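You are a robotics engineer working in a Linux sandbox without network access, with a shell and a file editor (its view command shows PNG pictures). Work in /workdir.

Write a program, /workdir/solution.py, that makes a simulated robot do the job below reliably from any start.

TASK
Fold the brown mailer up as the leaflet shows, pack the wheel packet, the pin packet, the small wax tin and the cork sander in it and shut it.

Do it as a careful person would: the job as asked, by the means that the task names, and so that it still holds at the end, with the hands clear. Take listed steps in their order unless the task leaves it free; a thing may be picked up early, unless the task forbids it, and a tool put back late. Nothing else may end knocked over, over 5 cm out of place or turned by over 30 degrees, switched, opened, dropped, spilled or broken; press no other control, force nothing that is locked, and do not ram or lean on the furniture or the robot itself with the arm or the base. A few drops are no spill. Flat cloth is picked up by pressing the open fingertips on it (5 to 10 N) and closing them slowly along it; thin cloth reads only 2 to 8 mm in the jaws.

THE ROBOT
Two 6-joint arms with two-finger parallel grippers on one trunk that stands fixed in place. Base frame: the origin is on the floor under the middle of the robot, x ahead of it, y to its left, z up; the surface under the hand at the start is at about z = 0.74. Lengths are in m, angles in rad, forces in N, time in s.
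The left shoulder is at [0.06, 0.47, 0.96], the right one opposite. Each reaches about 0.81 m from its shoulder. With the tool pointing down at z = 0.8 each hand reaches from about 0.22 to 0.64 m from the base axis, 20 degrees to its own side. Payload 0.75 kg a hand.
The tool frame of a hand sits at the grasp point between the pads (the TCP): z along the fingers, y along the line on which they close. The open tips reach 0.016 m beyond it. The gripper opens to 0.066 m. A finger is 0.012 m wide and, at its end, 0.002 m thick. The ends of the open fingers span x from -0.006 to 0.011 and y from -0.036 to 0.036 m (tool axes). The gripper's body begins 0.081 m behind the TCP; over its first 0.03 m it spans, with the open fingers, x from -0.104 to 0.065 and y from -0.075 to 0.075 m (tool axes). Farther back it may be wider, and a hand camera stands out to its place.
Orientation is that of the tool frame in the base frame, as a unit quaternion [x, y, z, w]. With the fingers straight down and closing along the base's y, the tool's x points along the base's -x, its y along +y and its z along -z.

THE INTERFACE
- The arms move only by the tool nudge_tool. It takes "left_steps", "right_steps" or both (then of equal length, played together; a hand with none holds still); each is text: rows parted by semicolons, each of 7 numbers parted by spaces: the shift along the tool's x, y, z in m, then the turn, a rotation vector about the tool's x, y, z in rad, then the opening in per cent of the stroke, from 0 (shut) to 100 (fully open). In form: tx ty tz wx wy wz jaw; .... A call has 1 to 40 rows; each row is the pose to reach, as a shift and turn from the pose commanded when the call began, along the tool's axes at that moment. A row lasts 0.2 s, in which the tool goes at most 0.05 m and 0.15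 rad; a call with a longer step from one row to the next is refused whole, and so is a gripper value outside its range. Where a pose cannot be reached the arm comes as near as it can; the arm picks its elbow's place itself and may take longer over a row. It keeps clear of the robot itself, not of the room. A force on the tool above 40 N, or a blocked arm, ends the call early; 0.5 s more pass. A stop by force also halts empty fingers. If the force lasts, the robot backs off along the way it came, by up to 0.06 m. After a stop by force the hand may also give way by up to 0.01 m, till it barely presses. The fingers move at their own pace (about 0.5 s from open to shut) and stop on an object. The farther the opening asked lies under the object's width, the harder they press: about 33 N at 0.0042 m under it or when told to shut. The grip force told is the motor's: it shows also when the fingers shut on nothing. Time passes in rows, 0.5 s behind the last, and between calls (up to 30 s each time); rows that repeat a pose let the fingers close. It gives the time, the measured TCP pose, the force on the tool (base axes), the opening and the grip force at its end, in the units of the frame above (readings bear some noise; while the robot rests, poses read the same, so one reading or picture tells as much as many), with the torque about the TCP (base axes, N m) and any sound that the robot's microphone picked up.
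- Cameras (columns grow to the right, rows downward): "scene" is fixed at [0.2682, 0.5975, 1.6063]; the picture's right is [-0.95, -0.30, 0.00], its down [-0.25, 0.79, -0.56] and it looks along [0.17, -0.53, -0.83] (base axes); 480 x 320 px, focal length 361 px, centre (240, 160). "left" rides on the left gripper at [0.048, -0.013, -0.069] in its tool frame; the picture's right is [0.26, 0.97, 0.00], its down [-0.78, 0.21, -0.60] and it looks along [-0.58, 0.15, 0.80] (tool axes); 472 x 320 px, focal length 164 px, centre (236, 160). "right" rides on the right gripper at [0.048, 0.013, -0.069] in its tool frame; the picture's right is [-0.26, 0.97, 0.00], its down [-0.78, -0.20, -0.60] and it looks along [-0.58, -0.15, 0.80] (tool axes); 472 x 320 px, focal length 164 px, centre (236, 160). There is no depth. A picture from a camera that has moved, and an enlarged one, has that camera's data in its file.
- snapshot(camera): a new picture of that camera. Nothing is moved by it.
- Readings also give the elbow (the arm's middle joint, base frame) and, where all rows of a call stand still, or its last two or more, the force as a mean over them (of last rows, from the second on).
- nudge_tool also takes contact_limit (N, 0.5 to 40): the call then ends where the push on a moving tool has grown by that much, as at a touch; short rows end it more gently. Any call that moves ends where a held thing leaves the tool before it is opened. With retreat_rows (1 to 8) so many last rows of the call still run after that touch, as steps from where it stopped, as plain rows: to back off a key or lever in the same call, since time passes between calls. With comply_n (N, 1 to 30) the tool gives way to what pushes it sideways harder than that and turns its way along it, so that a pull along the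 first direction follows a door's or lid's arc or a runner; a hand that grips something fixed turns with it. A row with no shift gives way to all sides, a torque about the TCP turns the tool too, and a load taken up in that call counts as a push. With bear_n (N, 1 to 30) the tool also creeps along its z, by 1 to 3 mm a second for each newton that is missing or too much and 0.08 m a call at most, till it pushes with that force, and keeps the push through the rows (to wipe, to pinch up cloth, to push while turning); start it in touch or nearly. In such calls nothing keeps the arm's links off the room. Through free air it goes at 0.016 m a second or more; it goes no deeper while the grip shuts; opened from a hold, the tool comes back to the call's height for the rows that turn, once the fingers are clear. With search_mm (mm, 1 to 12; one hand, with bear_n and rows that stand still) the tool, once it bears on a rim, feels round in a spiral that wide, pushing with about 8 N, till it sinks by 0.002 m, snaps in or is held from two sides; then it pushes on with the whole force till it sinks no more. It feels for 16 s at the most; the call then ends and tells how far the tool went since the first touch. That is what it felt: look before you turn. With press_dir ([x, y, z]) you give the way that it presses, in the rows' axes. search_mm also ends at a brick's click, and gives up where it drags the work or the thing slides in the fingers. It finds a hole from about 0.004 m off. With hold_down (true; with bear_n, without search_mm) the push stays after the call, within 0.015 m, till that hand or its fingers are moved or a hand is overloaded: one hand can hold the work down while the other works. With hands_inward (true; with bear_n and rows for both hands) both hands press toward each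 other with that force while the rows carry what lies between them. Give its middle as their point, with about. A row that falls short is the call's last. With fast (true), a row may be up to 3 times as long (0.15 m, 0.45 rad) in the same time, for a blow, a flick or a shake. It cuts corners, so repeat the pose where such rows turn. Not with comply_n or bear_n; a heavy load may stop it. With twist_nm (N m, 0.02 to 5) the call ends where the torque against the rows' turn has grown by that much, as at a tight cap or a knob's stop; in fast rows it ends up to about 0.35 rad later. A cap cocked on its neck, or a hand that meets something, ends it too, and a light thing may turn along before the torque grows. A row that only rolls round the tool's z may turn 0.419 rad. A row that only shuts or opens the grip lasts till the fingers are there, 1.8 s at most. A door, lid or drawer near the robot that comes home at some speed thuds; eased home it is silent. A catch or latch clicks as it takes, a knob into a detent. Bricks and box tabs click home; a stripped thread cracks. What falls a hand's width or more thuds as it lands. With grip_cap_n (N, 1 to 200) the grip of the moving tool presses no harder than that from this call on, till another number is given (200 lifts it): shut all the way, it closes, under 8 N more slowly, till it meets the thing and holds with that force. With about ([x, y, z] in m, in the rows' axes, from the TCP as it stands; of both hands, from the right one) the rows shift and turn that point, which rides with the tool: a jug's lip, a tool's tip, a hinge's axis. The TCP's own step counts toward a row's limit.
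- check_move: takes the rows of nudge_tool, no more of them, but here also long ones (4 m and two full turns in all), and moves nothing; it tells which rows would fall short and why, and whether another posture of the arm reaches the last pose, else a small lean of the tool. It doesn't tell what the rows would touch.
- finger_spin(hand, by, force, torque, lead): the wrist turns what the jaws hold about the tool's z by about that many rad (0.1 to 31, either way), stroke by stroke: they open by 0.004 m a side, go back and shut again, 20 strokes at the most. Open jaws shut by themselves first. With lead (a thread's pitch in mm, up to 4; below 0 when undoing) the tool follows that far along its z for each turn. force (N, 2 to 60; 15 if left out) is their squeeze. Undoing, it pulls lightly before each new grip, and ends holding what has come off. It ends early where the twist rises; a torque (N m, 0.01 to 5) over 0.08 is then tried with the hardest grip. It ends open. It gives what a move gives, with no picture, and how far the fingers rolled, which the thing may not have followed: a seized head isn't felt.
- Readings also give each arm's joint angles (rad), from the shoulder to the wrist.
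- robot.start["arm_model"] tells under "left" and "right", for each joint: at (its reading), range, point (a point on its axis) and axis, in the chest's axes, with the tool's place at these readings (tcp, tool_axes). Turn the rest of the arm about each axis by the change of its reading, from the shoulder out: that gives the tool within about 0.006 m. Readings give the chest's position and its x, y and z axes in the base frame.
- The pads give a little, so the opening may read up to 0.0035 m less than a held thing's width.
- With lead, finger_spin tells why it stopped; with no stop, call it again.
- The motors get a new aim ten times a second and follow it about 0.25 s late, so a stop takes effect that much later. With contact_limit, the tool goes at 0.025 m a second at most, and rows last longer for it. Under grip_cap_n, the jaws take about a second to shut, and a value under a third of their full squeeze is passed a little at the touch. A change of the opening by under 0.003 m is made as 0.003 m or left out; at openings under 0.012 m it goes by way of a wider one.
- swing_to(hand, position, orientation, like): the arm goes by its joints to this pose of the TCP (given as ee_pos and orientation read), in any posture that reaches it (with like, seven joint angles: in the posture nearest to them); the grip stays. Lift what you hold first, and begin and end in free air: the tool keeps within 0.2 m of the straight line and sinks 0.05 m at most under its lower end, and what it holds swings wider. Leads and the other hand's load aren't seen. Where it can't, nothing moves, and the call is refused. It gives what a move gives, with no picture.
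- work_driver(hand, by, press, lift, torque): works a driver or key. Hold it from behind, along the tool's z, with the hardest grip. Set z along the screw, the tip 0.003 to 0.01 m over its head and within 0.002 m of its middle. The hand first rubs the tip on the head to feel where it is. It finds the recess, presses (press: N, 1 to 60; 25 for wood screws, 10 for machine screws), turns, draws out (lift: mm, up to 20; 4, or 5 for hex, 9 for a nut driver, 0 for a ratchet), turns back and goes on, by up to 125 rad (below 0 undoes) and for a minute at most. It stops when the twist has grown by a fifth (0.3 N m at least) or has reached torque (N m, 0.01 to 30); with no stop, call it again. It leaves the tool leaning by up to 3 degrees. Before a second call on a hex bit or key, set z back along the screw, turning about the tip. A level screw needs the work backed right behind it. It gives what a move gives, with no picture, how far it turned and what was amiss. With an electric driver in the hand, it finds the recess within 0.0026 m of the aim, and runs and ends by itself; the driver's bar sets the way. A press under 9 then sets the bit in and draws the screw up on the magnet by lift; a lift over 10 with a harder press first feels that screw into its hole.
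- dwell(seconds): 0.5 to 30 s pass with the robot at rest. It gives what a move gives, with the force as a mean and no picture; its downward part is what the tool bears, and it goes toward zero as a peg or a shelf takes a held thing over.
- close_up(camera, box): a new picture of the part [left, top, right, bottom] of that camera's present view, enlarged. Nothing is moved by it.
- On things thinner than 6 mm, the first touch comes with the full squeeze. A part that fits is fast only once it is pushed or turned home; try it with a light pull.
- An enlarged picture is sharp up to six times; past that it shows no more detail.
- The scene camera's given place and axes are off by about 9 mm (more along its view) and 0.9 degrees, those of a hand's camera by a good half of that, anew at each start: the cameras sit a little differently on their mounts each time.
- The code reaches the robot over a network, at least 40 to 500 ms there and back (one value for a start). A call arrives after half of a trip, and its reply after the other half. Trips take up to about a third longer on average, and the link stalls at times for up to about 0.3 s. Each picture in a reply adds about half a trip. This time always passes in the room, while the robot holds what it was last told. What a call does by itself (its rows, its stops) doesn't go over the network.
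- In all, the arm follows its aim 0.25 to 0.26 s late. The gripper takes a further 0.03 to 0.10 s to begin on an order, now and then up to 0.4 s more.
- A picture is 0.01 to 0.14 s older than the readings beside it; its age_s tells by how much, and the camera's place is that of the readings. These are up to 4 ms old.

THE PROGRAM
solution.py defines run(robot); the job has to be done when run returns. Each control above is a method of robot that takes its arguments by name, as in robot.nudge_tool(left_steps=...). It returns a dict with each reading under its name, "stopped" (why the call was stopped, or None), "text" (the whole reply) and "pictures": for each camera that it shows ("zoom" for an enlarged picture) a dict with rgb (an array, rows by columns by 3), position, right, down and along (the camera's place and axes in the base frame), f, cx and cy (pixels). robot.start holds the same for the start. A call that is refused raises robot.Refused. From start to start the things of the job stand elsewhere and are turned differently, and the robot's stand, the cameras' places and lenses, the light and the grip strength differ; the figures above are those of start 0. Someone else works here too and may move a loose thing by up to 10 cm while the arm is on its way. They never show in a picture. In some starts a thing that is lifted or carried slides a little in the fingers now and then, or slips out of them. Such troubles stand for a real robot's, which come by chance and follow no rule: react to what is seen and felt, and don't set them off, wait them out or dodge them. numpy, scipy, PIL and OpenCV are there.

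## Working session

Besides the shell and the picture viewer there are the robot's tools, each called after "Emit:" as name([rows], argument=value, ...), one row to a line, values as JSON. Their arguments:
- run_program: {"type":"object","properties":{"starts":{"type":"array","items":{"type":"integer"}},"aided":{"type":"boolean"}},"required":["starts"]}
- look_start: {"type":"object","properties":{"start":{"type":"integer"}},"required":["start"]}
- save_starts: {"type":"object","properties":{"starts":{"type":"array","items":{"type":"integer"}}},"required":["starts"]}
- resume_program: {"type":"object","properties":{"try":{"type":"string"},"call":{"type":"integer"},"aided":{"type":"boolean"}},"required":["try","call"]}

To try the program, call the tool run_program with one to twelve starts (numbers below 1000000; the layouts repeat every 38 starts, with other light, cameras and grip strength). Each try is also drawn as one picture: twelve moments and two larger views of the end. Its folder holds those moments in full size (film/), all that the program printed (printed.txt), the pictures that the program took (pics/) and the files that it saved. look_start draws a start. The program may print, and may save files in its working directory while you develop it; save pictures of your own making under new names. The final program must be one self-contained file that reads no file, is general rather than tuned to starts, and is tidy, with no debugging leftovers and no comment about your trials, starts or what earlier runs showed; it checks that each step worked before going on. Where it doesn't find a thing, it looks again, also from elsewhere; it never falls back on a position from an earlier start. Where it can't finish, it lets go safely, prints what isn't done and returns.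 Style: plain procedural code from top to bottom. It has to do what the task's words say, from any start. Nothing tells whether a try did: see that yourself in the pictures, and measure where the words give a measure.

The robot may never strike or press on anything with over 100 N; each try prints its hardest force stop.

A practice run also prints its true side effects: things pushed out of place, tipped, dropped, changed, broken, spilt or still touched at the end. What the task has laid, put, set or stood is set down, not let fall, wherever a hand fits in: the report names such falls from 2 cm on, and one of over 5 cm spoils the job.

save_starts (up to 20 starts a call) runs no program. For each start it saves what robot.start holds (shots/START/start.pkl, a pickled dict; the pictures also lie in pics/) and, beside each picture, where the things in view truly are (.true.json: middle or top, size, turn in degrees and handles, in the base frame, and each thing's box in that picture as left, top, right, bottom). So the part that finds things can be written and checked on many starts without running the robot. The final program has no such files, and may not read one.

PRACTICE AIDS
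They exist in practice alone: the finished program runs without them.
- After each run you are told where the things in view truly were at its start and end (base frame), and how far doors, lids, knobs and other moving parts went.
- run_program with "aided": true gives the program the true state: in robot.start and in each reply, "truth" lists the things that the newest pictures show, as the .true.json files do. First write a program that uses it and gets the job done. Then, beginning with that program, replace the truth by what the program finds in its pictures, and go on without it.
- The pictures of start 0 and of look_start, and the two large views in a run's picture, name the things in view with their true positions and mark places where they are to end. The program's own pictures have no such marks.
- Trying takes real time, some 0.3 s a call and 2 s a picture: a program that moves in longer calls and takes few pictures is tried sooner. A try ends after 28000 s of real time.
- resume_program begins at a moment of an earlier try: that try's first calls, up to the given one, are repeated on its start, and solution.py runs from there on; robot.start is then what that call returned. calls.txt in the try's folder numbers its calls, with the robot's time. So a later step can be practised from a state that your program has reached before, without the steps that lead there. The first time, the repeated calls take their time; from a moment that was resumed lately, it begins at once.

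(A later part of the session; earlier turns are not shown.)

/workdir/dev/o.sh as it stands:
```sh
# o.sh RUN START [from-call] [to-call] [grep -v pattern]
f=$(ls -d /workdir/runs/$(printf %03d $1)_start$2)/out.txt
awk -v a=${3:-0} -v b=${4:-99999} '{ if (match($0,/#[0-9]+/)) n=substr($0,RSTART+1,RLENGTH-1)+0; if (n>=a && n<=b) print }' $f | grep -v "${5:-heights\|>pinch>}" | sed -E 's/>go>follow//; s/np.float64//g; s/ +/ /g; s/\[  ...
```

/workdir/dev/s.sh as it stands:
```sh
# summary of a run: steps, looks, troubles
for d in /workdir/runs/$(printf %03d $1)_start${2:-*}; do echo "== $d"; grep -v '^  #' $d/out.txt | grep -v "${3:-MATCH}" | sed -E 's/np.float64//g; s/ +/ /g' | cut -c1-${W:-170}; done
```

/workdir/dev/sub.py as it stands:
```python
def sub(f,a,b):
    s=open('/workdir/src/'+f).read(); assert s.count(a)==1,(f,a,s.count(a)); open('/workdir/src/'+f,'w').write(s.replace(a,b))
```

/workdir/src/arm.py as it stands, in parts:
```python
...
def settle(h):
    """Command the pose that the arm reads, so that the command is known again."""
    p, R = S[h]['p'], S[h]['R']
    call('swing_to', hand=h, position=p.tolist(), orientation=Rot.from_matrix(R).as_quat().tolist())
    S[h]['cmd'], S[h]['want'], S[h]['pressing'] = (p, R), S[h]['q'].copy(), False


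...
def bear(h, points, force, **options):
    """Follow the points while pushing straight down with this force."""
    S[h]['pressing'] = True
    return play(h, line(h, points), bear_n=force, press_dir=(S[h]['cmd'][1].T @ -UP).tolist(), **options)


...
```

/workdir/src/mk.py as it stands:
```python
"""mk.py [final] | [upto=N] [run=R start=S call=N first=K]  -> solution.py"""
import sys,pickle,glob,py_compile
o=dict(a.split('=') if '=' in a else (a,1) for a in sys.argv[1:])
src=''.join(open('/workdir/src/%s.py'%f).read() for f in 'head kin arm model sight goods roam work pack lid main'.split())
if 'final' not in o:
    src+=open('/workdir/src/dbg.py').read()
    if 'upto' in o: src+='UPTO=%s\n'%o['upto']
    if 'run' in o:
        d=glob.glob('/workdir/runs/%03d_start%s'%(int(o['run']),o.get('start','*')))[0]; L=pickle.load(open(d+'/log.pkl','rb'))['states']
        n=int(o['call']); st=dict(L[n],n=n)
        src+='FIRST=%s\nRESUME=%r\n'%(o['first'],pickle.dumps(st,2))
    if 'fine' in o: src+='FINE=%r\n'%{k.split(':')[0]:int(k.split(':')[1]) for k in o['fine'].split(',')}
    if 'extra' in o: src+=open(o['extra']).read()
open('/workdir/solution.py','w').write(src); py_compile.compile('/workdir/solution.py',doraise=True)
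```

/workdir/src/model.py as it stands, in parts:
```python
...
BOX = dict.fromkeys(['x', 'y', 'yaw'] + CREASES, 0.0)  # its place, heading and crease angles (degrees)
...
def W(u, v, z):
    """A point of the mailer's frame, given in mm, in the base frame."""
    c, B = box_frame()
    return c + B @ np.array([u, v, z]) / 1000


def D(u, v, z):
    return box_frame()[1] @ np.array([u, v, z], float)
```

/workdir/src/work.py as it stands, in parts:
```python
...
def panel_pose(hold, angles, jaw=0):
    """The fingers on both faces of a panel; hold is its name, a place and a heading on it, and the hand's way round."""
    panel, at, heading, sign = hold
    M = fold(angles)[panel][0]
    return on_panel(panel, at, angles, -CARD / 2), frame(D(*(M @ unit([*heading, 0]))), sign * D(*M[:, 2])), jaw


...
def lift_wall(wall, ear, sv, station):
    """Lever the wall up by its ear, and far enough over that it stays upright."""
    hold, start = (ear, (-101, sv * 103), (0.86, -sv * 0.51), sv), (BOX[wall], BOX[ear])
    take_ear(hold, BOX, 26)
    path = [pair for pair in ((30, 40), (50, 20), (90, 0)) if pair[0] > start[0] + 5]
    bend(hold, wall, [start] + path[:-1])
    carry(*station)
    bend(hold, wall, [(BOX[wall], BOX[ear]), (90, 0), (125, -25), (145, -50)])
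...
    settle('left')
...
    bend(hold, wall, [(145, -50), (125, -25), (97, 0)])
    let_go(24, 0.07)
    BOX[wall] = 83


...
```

Emit:
resume_program(try="066_start28", call=318, aided=true)

```text
start 28: the program ran to its end; ended at 1038 s after 257 calls; force stops 0; side effects: none; picture: runs/067_start28/film.png
truly, at the start (base frame, m): brown mailer middle [0.343, 0.082, 0.741], turned -127.0 degrees; wheel packet middle [0.423, -0.213, 0.765], turned -54.0 degrees; brown mailer inside top [0.346, 0.08, 0.743], turned -127.0 degrees; pin packet middle [0.369, -0.259, 0.765], turned -41.0 degrees; small wax tin middle [0.36, -0.143, 0.765], turned -138.0 degrees; cork sander middle [0.307, -0.191, 0.765], turned -60.0 degrees; goods board middle [0.366, -0.2, 0.748], turned -138.0 degrees; brown mailer back wall middle [0.412, 0.031, 0.741], turned to -0.0 degrees (shut 90.0, open 0.0); brown mailer right lid wing middle [0.419, -0.102, 0.741], turned to 0.0 degrees (shut 90.0, open 0.0); brown mailer front wall middle [0.275, 0.133, 0.741], turned to 0.0 degrees (shut 90.0, open 0.0); brown mailer right outer wall middle [0.27, -0.016, 0.741], turned to -0.0 degrees (shut 90.0, open 0.0); brown mailer right back ear middle [0.342, -0.06, 0.741], turned to 0.0 degrees (shut 90.0, open 0.0); brown mailer left outer wall middle [0.416, 0.18, 0.741], turned to -0.0 degrees (shut 90.0, open 0.0); brown mailer right wall top middle [0.251, -0.042, 0.741], turned to 0.0 degrees (shut 90.0, open 0.0); brown mailer left back ear middle [0.479, 0.124, 0.741], turned to 0.0 degrees (shut 90.0, open 0.0); brown mailer lid middle [0.479, -0.019, 0.741], turned to -0.0 degrees (shut 90.0, open 0.0)
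truly, at the end (base frame, m): brown mailer middle [0.432, 0.326, 0.741], turned -125.0 degrees; wheel packet middle [0.423, -0.213, 0.765], turned -54.0 degrees; brown mailer inside top [0.435, 0.324, 0.743], turned -125.0 degrees; pin packet middle [0.369, -0.259, 0.765], turned -41.0 degrees; small wax tin middle [0.36, -0.143, 0.765], turned -138.0 degrees; cork sander middle [0.307, -0.191, 0.765], turned -60.0 degrees; goods board middle [0.366, -0.2, 0.748], turned -138.0 degrees; brown mailer left front ear middle [0.455, 0.422, 0.772], turned to 85.1 degrees (shut 90.0, open 0.0); brown mailer left inner wall middle [0.508, 0.436, 0.793], turned to 71.1 degrees (shut 90.0, open 0.0); brown mailer front wall middle [0.382, 0.361, 0.77], turned to 82.1 degrees (shut 90.0, open 0.0); brown mailer left wall top middle [0.517, 0.448, 0.768], turned to 30.7 degrees (shut 90.0, open 0.0); brown mailer left outer wall middle [0.5, 0.424, 0.753], turned to 23.5 degrees (shut 90.0, open 0.0); brown mailer left lid wing middle [0.556, 0.365, 0.853], turned to 0.4 degrees (shut 90.0, open 0.0); brown mailer left back ear middle [0.517, 0.381, 0.774], turned to 81.3 degrees (shut 90.0, open 0.0); brown mailer tuck flap middle [0.511, 0.271, 0.931], turned to -0.0 degrees (shut 90.0, open 0.0); brown mailer lid middle [0.497, 0.28, 0.852], turned to 0.0 degrees (shut 90.0, open 0.0)
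truly, parts that move: brown mailer back wall turns from 90 (shut) to 0 (open) degrees: -0 at the start, -0.3 to 145.6 on the way, 78.1 at the end; brown mailer right lid wing turns from 90 (shut) to 0 (open) degrees: 0 at the start, 0 to 0 on the way, 0 at the end; brown mailer front wall turns from 90 (shut) to 0 (open) degrees: 0 at the start, 0 to 153.1 on the way, 82.1 at the end; brown mailer right outer wall turns from 90 (shut) to 0 (open) degrees: -0 at the start, -9.7 to 3.1 on the way, 0 at the end; brown mailer right back ear turns from 90 (shut) to 0 (open) degrees: 0 at the start, -7.4 to 0.5 on the way, -7 at the end; brown mailer left outer wall turns from 90 (shut) to 0 (open) degrees: -0 at the start, -0.1 to 90.5 on the way, 23.5 at the end; brown mailer right wall top turns from 90 (shut) to 0 (open) degrees: 0 at the start, -0.4 to 3.1 on the way, -0.1 at the end; brown mailer left back ear turns from 90 (shut) to 0 (open) degrees: 0 at the start, -52.2 to 146.4 on the way, 81.3 at the end
Trouble: a move of the left arm fell short
Trouble: a move of the left arm fell short
Trouble: a move of the left arm fell short
Not done: roll the left inner wall over
```

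```bash
cd /workdir && W=170 dev/o.sh 67 28 335 440
```

```text
 #335 lead l [31.1 -56.8 46.7] F-3,-4,4 g2.5 | box -5 2 6 y1 t3 outerR=3 earFL=84 
 #336 lead l [31.3 -54.8 46.4] F-1,-4,4 g2.5 | box -4 3 4 y1 t2 
 #337 carry l [31.9 -50.8 45.9] F2,4,-3 g2.4 | box 4 9 3 y-6 t1 outerR=1 
 #338 let_go>grip l [31.9 -54.5 45.9] F1,4,-3 g26.4 | box -2 2 -0 y0 t0 
 #339 let_go>away l [64.4 -53.5 85.3] F-1,-1,-3 g26.4 | box -2 2 -0 y0 t0 
 #340 look>gaze>travel l [-36.9 -120.3 221.1] F-1,4,1 g0.0 | box -2 2 -0 y0 t0 outerL=32 
#345 LOOK ok (441, 12) 0.407 0.310 -120.8 | box -1 0 -0 y-0 t0 outerL=34(32)
#345 STEP finish_side -1
 #353 hold_down>bear r [182. -0.6 5.2] F10,1,13 g66.0 | box -7 -1 1 y-0 t0 
 #354 hold_down>look>gaze>travel l [-23.3 -129.1 215. ] F0,3,1 g0.0 | box -8 -1 1 y-0 t0 front=88 
#359 LOOK ok (345, 0) 0.410 0.318 -120.5 | box -1 0 1 y-0 t0 
 #362 roll_side>approach l [-234.1 26.2 48.9] F7,-6,2 g12.0 | box -3 -1 1 y-0 t0 
 #363 roll_side>approach l [-198.4 24.8 39.8] F-6,5,-3 g12.0 | box -3 -1 1 y-0 t0 
 #364 roll_side>follow l [-166.4 28. 81.9] F-6,5,-2 g12.0 | box -3 -1 1 y-0 t0 innerL=2 topL=2 outerL=52 
 #365 roll_side>follow l [-122.7 31.6 103.4] F-6,3,-3 g11.9 | box -4 -0 2 y-0 t1 topL=4 earBL=84 outerL=75 earFL=88 
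 #366 roll_side>follow l [-92.5 35.5 93.3] F-5,2,0 g40.7 | box -4 -0 5 y-0 t3 innerL=10 topL=12 earBL=91 outerL=90 outerR=3 earFL=90 
 #367 roll_side>follow l [-83.3 40.7 71.5] F-5,3,-1 g64.9 | box -4 -0 1 y-0 t0 topL=43 innerL=12 earBL=94 outerR=-0 
 #368 roll_side>follow l [-77.2 42.6 60.2] F-3,2,-2 g65.0 | box -4 -0 1 y-0 t0 topL=61 earBL=99 innerL=15 
 #369 roll_side>follow l [-78.2 44.5 50.6] F-3,3,0 g53.8 | box -4 -0 1 y-0 t0 topL=60 innerL=43 
 #370 roll_side>follow l [-80.9 43.7 44.6] F-1,0,1 g32.8 | box -4 -1 1 y-0 t0 earBL=92 topL=48 innerL=84 
 #371 roll_side>follow l [-84.3 45.1 42.8] F0,0,10 g25.0 | box -4 -0 1 y-0 t0 earBL=89 innerL=106 topL=40 
 #372 roll_side>follow l [-86.1 47.5 42.5] F7,-7,13 g22.0 | box -5 2 1 y-1 t0 innerL=112 topL=38 
 #373 roll_side>grip l [-86.5 47.9 42.5] F6,-7,13 g22.2 | box -5 2 1 y-1 t0 back=76 
 #374 roll_side>bear l [-86.8 47.6 42.2] F1,5,10 g21.8 | box -5 2 -0 y-1 t0 
 #375 roll_side>bear l [-87.7 48. 41.3] F3,-3,19 g20.5 | box -5 2 -0 y-1 t0 topL=42 
 #376 roll_side>bear l [-88.9 48.3 38.6] F4,-7,25 g17.8 | box -5 2 -0 y-1 t0 topL=47 back=78 
 #377 roll_side>bear l [-90.7 49.5 36.7] F5,-8,20 g14.4 | box -6 3 1 y-1 t0 innerL=115 topL=53 
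 #378 roll_side>grip l [-89.5 47. 28.8] F4,-3,13 g24.6 | box -6 2 1 y-1 t0 innerL=112 topL=50 
 #379 roll_side>away l [-90.3 24.7 73.7] F-2,3,-5 g25.1 | box -6 1 4 y-0 t2 topL=34 innerL=76 outerL=83 earFL=88 outerR=2 
 #380 roll_side>away l [-90.2 17. 98.1] F-1,4,-4 g25.0 | box -6 1 1 y-0 t0 innerL=67 topL=31 outerR=-0 earBL=82 earFL=85 outerL=51 
 #382 look>gaze>travel l [-54.3 -140.6 207.3] F-3,3,0 g0.0 | box -6 1 1 y-0 t0 front=84 
#387 LOOK ok (366, 5) 0.413 0.322 -121.2 | box -1 1 1 y0 t0 back=80 outerL=52(51) topL=7(31) innerL=89(67)
 #389 roll_side>approach l [-232.4 24.4 49.6] F6,-7,2 g12.0 | box -1 1 1 y0 t0 
 #390 roll_side>approach l [-199.2 25.4 39.5] F-7,6,-3 g12.0 | box -1 1 1 y0 t0 
 #391 roll_side>follow l [-166.1 27.9 82.7] F-5,4,-2 g12.0 | box -1 1 1 y0 t0 
 #392 roll_side>follow l [-121.9 32.2 104.1] F-5,4,-2 g12.0 | box -1 1 1 y0 t0 
 #393 roll_side>follow l [-90.4 35.9 92.4] F-3,3,-2 g41.0 | box -1 1 1 y0 t0 
 #394 roll_side>follow l [-86.9 42.4 81.6] F-5,-1,7 g64.2 | box -2 1 1 y-1 t0 innerL=82 earBL=74 topL=38 outerL=40 
 #395 roll_side>follow l [-88. 46.9 74.6] F-7,-1,10 g64.6 | box -2 5 2 y-1 t1 innerR=2 innerL=77 topL=44 outerL=34 outerR=-4 
 #396 roll_side>follow l [-89.9 50.7 65.3] F-8,3,8 g54.2 | box -2 6 1 y-2 t0 earBL=80 outerL=31 topL=46 outerR=-2 back=83 
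 #397 roll_side>follow l [-90.1 51.9 61.8] F-6,2,9 g34.6 | box -2 6 1 y-2 t0 earBL=90 outerL=35 earFL=88 
 #398 roll_side>follow l [-99.9 52.1 57.3] F-6,0,17 g23.4 | box -2 6 1 y-2 t0 earBL=86 outerL=32 earFL=83 
 #399 roll_side>follow l [-101. 52.9 57.6] F0,-11,21 g18.1 | box -2 6 4 y-2 t2 innerR=4 earBL=82 innerL=73 topR=3 outerL=29 topL=53 earFL=81 outerR=-10 
 #400 roll_side>grip l [-101.4 54. 57.4] F0,-7,20 g17.9 | box -2 7 4 y-2 t2 
 #401 roll_side>bear l [-99.8 52.5 58.4] F-7,8,12 g17.8 | box -2 6 3 y-2 t2 outerR=-7 
 #402 roll_side>bear l [-99.9 52.5 58.3] F-5,1,18 g17.3 | box -2 6 3 y-2 t2 
 #403 roll_side>bear l [-100.6 52.9 57.9] F-3,-5,26 g17.4 | box -2 6 3 y-2 t2 
 #404 roll_side>bear l [-100.6 53. 57.9] F-3,-5,27 g17.4 | box -2 6 3 y-2 t2 
 #405 roll_side>grip l [-101.4 52.2 55. ] F-4,0,22 g25.4 | box -2 6 3 y-2 t2 innerR=2 earBL=74 innerL=75 outerL=24 
 #406 roll_side>grip l [-101.5 52.2 54.8] F-5,2,20 g25.6 | box -2 6 3 y-2 t2 
 #407 roll_side>away l [-89.4 26.4 96.6] F-2,3,-4 g24.4 | box -2 5 1 y-1 t0 innerR=0 innerL=67 topR=-0 earBL=81 topL=31 outerR=-0 earFL=85 outerL=42 
 #408 roll_side>away l [-88.9 19.7 122.4] F-2,4,-2 g24.4 | box -2 5 1 y-1 t0 
#415 LOOK ok (426, 10) 0.417 0.321 -122.4 | box -1 1 1 y0 t0 back=83 outerL=44 topL=-3(31) innerL=98(67)
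 #417 roll_side>approach l [-232.5 25.3 49.9] F7,-6,1 g12.0 | box -1 1 1 y0 t0 
 #418 roll_side>approach l [-198.1 26. 40.2] F-7,5,-3 g12.0 | box -1 1 1 y0 t0 
 #419 roll_side>follow l [-165.6 28.6 84.2] F-5,5,-2 g12.0 | box -1 1 1 y0 t0 
 #420 roll_side>follow l [-121.1 32.3 105.5] F-5,4,-2 g12.0 | box -1 1 1 y0 t0 
 #421 roll_side>follow l [-89.5 37. 94.7] F-4,4,-2 g41.0 | box -1 1 1 y0 t0 
 #422 roll_side>follow l [-85.5 41.9 80.4] F-5,0,4 g63.7 | box -1 1 1 y-1 t0 innerL=84 earBL=76 topL=38 outerL=35 
 #423 roll_side>follow l [-86.7 46.5 73.4] F-7,-1,7 g65.6 | box -2 4 2 y-1 t1 innerL=81 outerL=29 topL=44 outerR=-3 
 #424 roll_side>follow l [-87.8 49.8 64.3] F-7,3,7 g54.2 | box -3 5 1 y-2 t0 earBL=85 topL=46 outerR=-1 back=86 
 #425 roll_side>follow l [-90.2 50.5 60.2] F-5,1,6 g34.6 | box -3 5 1 y-2 t0 earBL=92 outerL=31 earFL=93 
 #426 roll_side>follow l [-99. 50.6 55.6] F-7,1,15 g23.3 | box -3 5 1 y-2 t0 earBL=86 outerL=27 earFL=87 
 #427 roll_side>follow l [-100. 54.2 55.6] F0,-5,19 g19.3 | box -2 5 4 y-2 t2 innerR=4 innerL=78 topR=2 topL=50 earFL=89 outerR=-8 back=88 
 #428 roll_side>grip l [-100. 54.8 55.6] F0,-5,19 g19.1 | box -2 6 4 y-2 t2 
 #429 roll_side>bear l [-98.2 52.8 56.9] F-6,8,12 g17.8 | box -2 5 3 y-2 t1 earBL=91 outerL=29 earFL=94 outerR=-6 
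 #430 roll_side>bear l [-98.1 52.8 56.9] F-4,0,20 g17.5 | box -3 5 3 y-2 t1 
 #431 roll_side>bear l [-98.7 53.3 56.6] F-1,-5,26 g17.5 | box -2 5 3 y-2 t1 earBL=88 earFL=92 
 #432 roll_side>bear l [-99.3 53.1 56.5] F-1,-3,26 g17.6 | box -2 5 3 y-2 t2 earBL=86 earFL=91 
 #433 roll_side>grip l [-89.7 43.1 30.6] F-3,1,15 g23.6 | box -3 5 1 y-2 t0 earBL=92 innerR=0 innerL=113 outerL=21 topR=-0 outerR=-0 back=86 
 #434 roll_side>away l [-90.4 25.4 95.4] F-2,3,-3 g23.6 | box -3 5 1 y-2 t0 innerL=67 earBL=82 topL=31 earFL=85 outerL=39 
 #435 roll_side>away l [-90.5 19.3 121.2] F-3,4,-3 g23.6 | box -3 5 1 y-2 t0 
 #437 look>gaze>travel l [-49.6 -146.2 204.8] F-3,3,0 g0.0 | box -3 5 1 y-2 t0 back=81 
```

```bash
cd /workdir/dev && python3 - <<'EOF'
from sub import sub
sub('work.py','''    for force in (16, 25):
        bear('left', [panel_pose(hold, {wall: 152, ear: -58})] * 8, force)
    settle('left')
''','''    P, R, _ = panel_pose(hold, {wall: 155, ear: -58})
    for k, force in enumerate((16, 22, 24)):  # dragged the way that the wall folds, the table's friction helps
        bear('left', [(P + D(0, -sv * 0.001 * (8 * k + i), 0), R, 0) for i in range(8)], force)
    settle('left')
    BOX['x'], BOX['y'], _ = W(0, -sv * 16, 0)
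''')
EOF
cd ..
python3 src/mk.py final && HIT=1 python3 src/mock.py 28 | cut -c1-170 | head -8; python3 src/mk.py run=66 start=28 call=162 first=1 upto=5
```

```text
   174 left raise_wall>lift_wall>bear f+/wingL=0 [0.42 0.41 0.79] [-0.1  0.4  2.1  0.8  0.7 -0.6]
   266 left raise_wall>lift_wall>bear f-/earFL=4 f+/earFL=4 cam/wingL=2 [0.43 0.41 0.78] [-0.   0.6  1.8  0.4  1.2  2.2]
   267 left raise_wall>lift_wall>bear cam/wingL=0 [0.44 0.41 0.78] [-0.   0.6  1.7  0.4  1.2  2.2]
   295 left fold_ears>approach>travel leaflet [0.56 0.45 0.85] [-0.2  0.9  1.   0.6  1.7  0.9]
   296 left fold_ears>approach>go leaflet [0.56 0.45 0.81] [-0.2  1.   1.   0.6  1.6  0.9]
   298 left fold_ears leaflet f+/earBL=2 [0.46 0.36 0.77] [0.  0.5 2.2 1.4 0.5 0.8]
   359 left finish_side>roll_side f-/earBL=1 [0.47 0.37 0.78] [0.1 0.5 2.4 2.5 0.6 0.2]
   360 left finish_side>roll_side f-/earBL=0 f-/earFL=3 [0.47 0.37 0.78] [0.1 0.5 2.3 2.5 0.6 0.2]
```

Emit:
resume_program(try="066_start28", call=162, aided=true)

```text
start 28: the program ran to its end; ended at 1184 s after 475 calls; force stops 1, the hardest at 40 N; side effects: none; picture: runs/068_start28/film.png
truly, at the start (base frame, m): brown mailer middle [0.343, 0.082, 0.741], turned -127.0 degrees; wheel packet middle [0.423, -0.213, 0.765], turned -54.0 degrees; brown mailer inside top [0.346, 0.08, 0.743], turned -127.0 degrees; pin packet middle [0.369, -0.259, 0.765], turned -41.0 degrees; small wax tin middle [0.36, -0.143, 0.765], turned -138.0 degrees; cork sander middle [0.307, -0.191, 0.765], turned -60.0 degrees; goods board middle [0.366, -0.2, 0.748], turned -138.0 degrees; brown mailer back wall middle [0.412, 0.031, 0.741], turned to -0.0 degrees (shut 90.0, open 0.0); brown mailer right lid wing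 middle [0.419, -0.102, 0.741], turned to 0.0 degrees (shut 90.0, open 0.0); brown mailer front wall middle [0.275, 0.133, 0.741], turned to 0.0 degrees (shut 90.0, open 0.0); brown mailer right outer wall middle [0.27, -0.016, 0.741], turned to -0.0 degrees (shut 90.0, open 0.0); brown mailer right back ear middle [0.342, -0.06, 0.741], turned to 0.0 degrees (shut 90.0, open 0.0); brown mailer left outer wall middle [0.416, 0.18, 0.741], turned to -0.0 degrees (shut 90.0, open 0.0); brown mailer right wall top middle [0.251, -0.042, 0.741], turned to 0.0 degrees (shut 90.0, open 0.0); brown mailer left back ear middle [0.479, 0.124, 0.741], turned to 0.0 degrees (shut 90.0, open 0.0); brown mailer lid middle [0.479, -0.019, 0.741], turned to -0.0 degrees (shut 90.0, open 0.0)
truly, at the end (base frame, m): brown mailer middle [0.41, 0.311, 0.742], turned -120.0 degrees; wheel packet middle [0.423, -0.213, 0.765], turned -54.0 degrees; brown mailer inside top [0.413, 0.309, 0.743], turned -120.0 degrees; pin packet middle [0.369, -0.259, 0.765], turned -41.0 degrees; small wax tin middle [0.36, -0.143, 0.765], turned -138.0 degrees; cork sander middle [0.307, -0.191, 0.765], turned -60.0 degrees; goods board middle [0.366, -0.2, 0.748], turned -138.0 degrees; brown mailer left front ear middle [0.42, 0.438, 0.769], turned to 3.2 degrees (shut 90.0, open 0.0); brown mailer left inner wall middle [0.504, 0.472, 0.746], turned to 1.0 degrees (shut 90.0, open 0.0); brown mailer left wall top middle [0.488, 0.445, 0.742], turned to 6.2 degrees (shut 90.0, open 0.0); brown mailer left lid wing middle [0.529, 0.361, 0.853], turned to 0.4 degrees (shut 90.0, open 0.0); brown mailer front wall middle [0.361, 0.34, 0.77], turned to 89.7 degrees (shut 90.0, open 0.0); brown mailer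 left outer wall middle [0.472, 0.417, 0.742], turned to -0.1 degrees (shut 90.0, open 0.0); brown mailer left back ear middle [0.489, 0.373, 0.773], turned to 81.8 degrees (shut 90.0, open 0.0); brown mailer tuck flap middle [0.49, 0.264, 0.931], turned to -0.0 degrees (shut 90.0, open 0.0); brown mailer lid middle [0.477, 0.272, 0.853], turned to -0.5 degrees (shut 90.0, open 0.0)
truly, parts that move: brown mailer back wall turns from 90 (shut) to 0 (open) degrees: -0 at the start, -0.3 to 154.2 on the way, 79.5 at the end; brown mailer right lid wing turns from 90 (shut) to 0 (open) degrees: 0 at the start, 0 to 0 on the way, 0 at the end; brown mailer front wall turns from 90 (shut) to 0 (open) degrees: 0 at the start, 0 to 157.9 on the way, 89.7 at the end; brown mailer right outer wall turns from 90 (shut) to 0 (open) degrees: -0 at the start, -0.1 to 11.2 on the way, 10.3 at the end; brown mailer right back ear turns from 90 (shut) to 0 (open) degrees: 0 at the start, -22.8 to 0.5 on the way, -21.8 at the end; brown mailer left outer wall turns from 90 (shut) to 0 (open) degrees: -0 at the start, -0.4 to 3 on the way, -0.1 at the end; brown mailer right wall top turns from 90 (shut) to 0 (open) degrees: 0 at the start, -0.3 to 1.2 on the way, 1.1 at the end; brown mailer left back ear turns from 90 (shut) to 0 (open) degrees: 0 at the start, -52.2 to 147.7 on the way, 81.8 at the end
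Trouble: stopped in row 4 (left hand): the force on the tool passed its limit at 40 N (the readings are from after the stop); the commanded pose is now the measured one
Trouble: the outer wall would not rise
Trouble: the outer wall would not rise
Trouble: the outer wall would not rise
Not done: raise the left outer wall
```

```bash
cd /workdir && W=170 dev/o.sh 68 28 160 440 | grep "LOOK\|lift_wall>be\|let_go>aw\|back=\|Trou"
```

```text
 #169 lift_wall>bend>lead l [-98.2 93.8 35.1] F-1,5,-1 g2.0 | box 0 -1 2 y-1 t2 earBL=41 back=24 
 #170 lift_wall>bend>lead l [-99.6 83.6 40.4] F1,-3,4 g2.2 | box 0 -5 1 y-2 t1 earBL=21 back=44 
 #172 lift_wall>bend>lead l [-101.2 58.1 52.8] F-3,5,-3 g2.0 | box -6 -9 2 y-7 t2 earBL=8 back=86 front=2 
 #173 lift_wall>bend>lead l [-99.2 33.7 46.6] F-3,5,-2 g1.8 | box -1 -11 2 y-7 t1 earBL=-20 back=122 
 #174 lift_wall>bend>lead l [-96.4 25.1 41.7] F-2,5,0 g1.9 | box -0 -10 1 y-5 t0 earBL=-46 back=140 
 #175 lift_wall>bear l [-95.8 26.6 37.5] F0,6,15 g2.0 | box -2 -13 3 y-9 t1 earBL=-52 outerL=2 back=146 
 #176 lift_wall>bear l [-96.8 23.6 34.4] F0,8,18 g2.5 | box -2 -13 1 y-9 t0 earBL=-49 back=151 
 #177 lift_wall>bear l [-97.8 22. 31.9] F0,12,25 g2.8 | box -3 -14 3 y-9 t2 earFL=2 back=154 
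 #179 lift_wall>bend>lead l [-100.6 34.3 42.2] F2,-3,2 g1.8 | box -15 -31 1 y-20 t0 earBL=-8 back=122 
 #180 lift_wall>bend>lead l [-100.9 53.9 51.7] F0,4,5 g2.0 | box 2 -5 21 y-7 t9 earBL=4 topL=6 back=100 
 #181 lift_wall>let_go>grip l [-100.6 54.1 51.6] F1,-1,0 g23.9 | box -0 -4 1 y-6 t0 topL=1 back=89 
 #182 lift_wall>let_go>away l [-162.4 47.4 85.5] F1,0,-3 g23.9 | box -0 -4 1 y-6 t0 
#188 LOOK ok (448, 21) 0.380 0.315 -105.5 | box 0 1 1 y-1 t0 back=89(89) earBR=-24 earBL=5(5)
 #203 pinch_roll>bear l [-112. -75.1 18.4] F0,-6,17 g49.4 | box -1 3 1 y0 t0 earFL=6 back=88 
#215 LOOK ok (401, 1) 0.379 0.310 -104.3 | box -1 1 1 y0 t0 earFL=6(8)
 #235 pinch_roll l [-114.7 -78.7 50.4] F0,0,-3 g65.8 | box 1 5 -0 y0 t0 back=84 
#242 LOOK ok (377, 5) 0.383 0.307 -104.1 | box 0 0 -0 y0 t0 earFL=21(20)
 #252 crease_ear>let_go>away l [-127.3 -80.9 73.3] F2,0,-4 g23.9 | box -2 3 -0 y0 t0 
#258 LOOK ok (427, 3) 0.403 0.310 -111.8 | box -1 0 -0 y-0 t0 earFL=58(60)
Trouble: the force on the tool passed its limit at 40 N (the readings are from after the stop); the commanded pose is now the measured one
#273 LOOK ok (352, 5) 0.403 0.310 -111.8 | box -2 1 -0 y-0 t0 flap=7(-0)
 #279 lift_wall>bend>lead l [-98.9 -92.3 31.6] F1,-5,3 g1.9 | box -2 3 2 y-0 t1 earFL=39 front=26 
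 #280 lift_wall>bend>lead l [-100.2 -82.8 39.4] F4,-3,4 g2.0 | box -2 5 1 y1 t1 earFL=20 front=45 
 #282 lift_wall>bend>lead l [-99.9 -57.2 47.5] F3,-4,5 g1.9 | box -4 6 -0 y3 t0 earFL=2 front=88 
 #283 lift_wall>bend>lead l [-99.8 -31.4 44.8] F0,0,0 g1.8 | box -2 9 2 y2 t1 earFL=-24 front=122 
 #284 lift_wall>bend>lead l [-96.7 -21.3 39.7] F-1,1,0 g1.9 | box -2 8 2 y1 t1 earFL=-50 front=140 
 #285 lift_wall>bear l [-95.3 -10.4 31.7] F0,-10,17 g1.9 | box -1 17 -0 y2 t0 earFL=-55 front=151 
 #286 lift_wall>bear l [-94.1 -1.1 28. ] F1,-12,23 g2.0 | box -0 22 1 y2 t0 front=156 earFR=-55 
 #287 lift_wall>bear l [-95.4 7.4 26.3] F2,-15,26 g2.0 | box -1 26 4 y0 t2 earFL=-61 front=158 earFR=-63 
 #289 lift_wall>bend>lead l [-100.3 -32.7 41.6] F3,-4,3 g1.8 | box -2 -4 -0 y-4 t0 earFL=-28 front=126 
 #290 lift_wall>bend>lead l [-102.2 -51.1 47.1] F4,-4,4 g1.8 | box -1 -6 -0 y-5 t0 earFL=-5 front=97 earFR=-31 
 #292 lift_wall>let_go>away l [-161.6 -48. 80.9] F4,-4,1 g23.8 | box -1 -6 -0 y-5 t0 
#298 LOOK ok (422, 83) 0.409 0.305 -116.5 | box -2 0 -0 y-1 t0 front=108(92) flap=7(-0) earFR=-39 earFL=-0(-5)
#315 LOOK ok (324, 95) 0.413 0.314 -116.4 | box -2 0 1 y-1 t0 earFR=-39(-31)
 #319 follow l [-63.9 34.9 21.4] F2,-4,2 g0.0 | box -3 -0 1 y-1 t0 earBL=148 back=76 
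#333 LOOK ok (467, 10) 0.436 0.309 -122.9 | box -1 0 1 y-0 t0 front=107(92) earFR=-39(-31) earFL=86(4) earBL=84
#342 LOOK ok (383, 113) 0.433 0.303 -122.5 | box -2 -0 -0 y-1 t0 flap=6(-0) earFL=86(4)
 #353 let_go>away l [63.2 -52. 85.2] F-1,-1,-3 g26.3 | box -7 2 1 y1 t0 
#359 LOOK BAD (368, 115) 0.409 0.314 -120.2 | box -2 -0 1 y0 t0 flap=6(-0) outerL=2(-0) earFL=86(3)
#359 LOOK ok (424, 23) 0.409 0.313 -120.0 | box -2 -0 1 y0 t0 front=91 back=77(76) lid=-1(-0) flap=6(-0) outerL=3(-0) earFL=86(3)
#365 LOOK ok (418, 21) 0.409 0.314 -120.1 | box -2 0 1 y0 t0 flap=6(-0) earFL=86(3)
 #376 let_go>away l [64.1 -52.5 85.9] F0,0,-4 g26.4 | box -5 2 -0 y1 t0 
#382 LOOK ok (424, 24) 0.408 0.312 -120.3 | box -1 -0 -0 y0 t0 flap=6(-0) outerL=3(0) earFL=86(3)
#388 LOOK ok (421, 22) 0.408 0.312 -120.3 | box -2 0 -0 y0 t0 flap=6(-0) earFL=86(3)
 #395 lead l [29.2 -53.1 49.2] F-3,-3,6 g2.8 | box -9 4 10 y0 t5 front=91 earFR=-34 back=78 
 #399 let_go>away l [62.7 -53.7 84.7] F0,-1,-4 g26.4 | box -6 4 1 y1 t0 
#405 LOOK ok (425, 24) 0.410 0.312 -119.9 | box -1 0 1 y-0 t0 flap=6(-0) outerL=3(-0) earFL=86(3)
#411 LOOK ok (422, 23) 0.410 0.312 -119.9 | box -2 0 1 y-0 t0 flap=6(-0) earFL=86(3)
 #422 let_go>away l [63.2 -53.2 85.6] F0,-1,-3 g26.3 | box -5 3 1 y1 t0 
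#428 LOOK ok (424, 25) 0.409 0.312 -120.3 | box -1 0 1 y0 t0 flap=6(-0) outerL=2(-0) earFL=86(3)
Trouble: the outer wall would not rise
#437 LOOK ok (453, 3) 0.410 0.311 -120.3 | box -2 -1 1 y0 t0 earFL=85(3)
```

```bash
cd /workdir; wc -l src/*.py; ls; ls dev
```

```text
  207 src/arm.py
   94 src/dbg.py
   50 src/goods.py
   54 src/head.py
   52 src/kin.py
  123 src/lid.py
   67 src/main.py
   14 src/mk.py
  107 src/mock.py
   63 src/model.py
  123 src/pack.py
  206 src/roam.py
  189 src/sight.py
  363 src/work.py
 1712 total
__pycache__
dev
pics
runs
shots
solution.py
src
start0
arm.py
b.sh
base.py
clear.py
dbg.py
exp.py
exp_ears.py
exp_full.py
exp_walls.py
exp_wrap.py
exp_wrap2.py
exp_wrap3.py
exph.py
feas.py
flatfit.py
fold2.py
goods.py
head.py
kin.py
ld.py
lid.py
matplotlib_free.py
mock.py
model.py
moves.py
o.sh
plot.py
rl.py
s.sh
sheet.py
sight.py
station.py
steps.py
sub.py
tableedge.py
top.py
view.py
vl.py
x.sh
```

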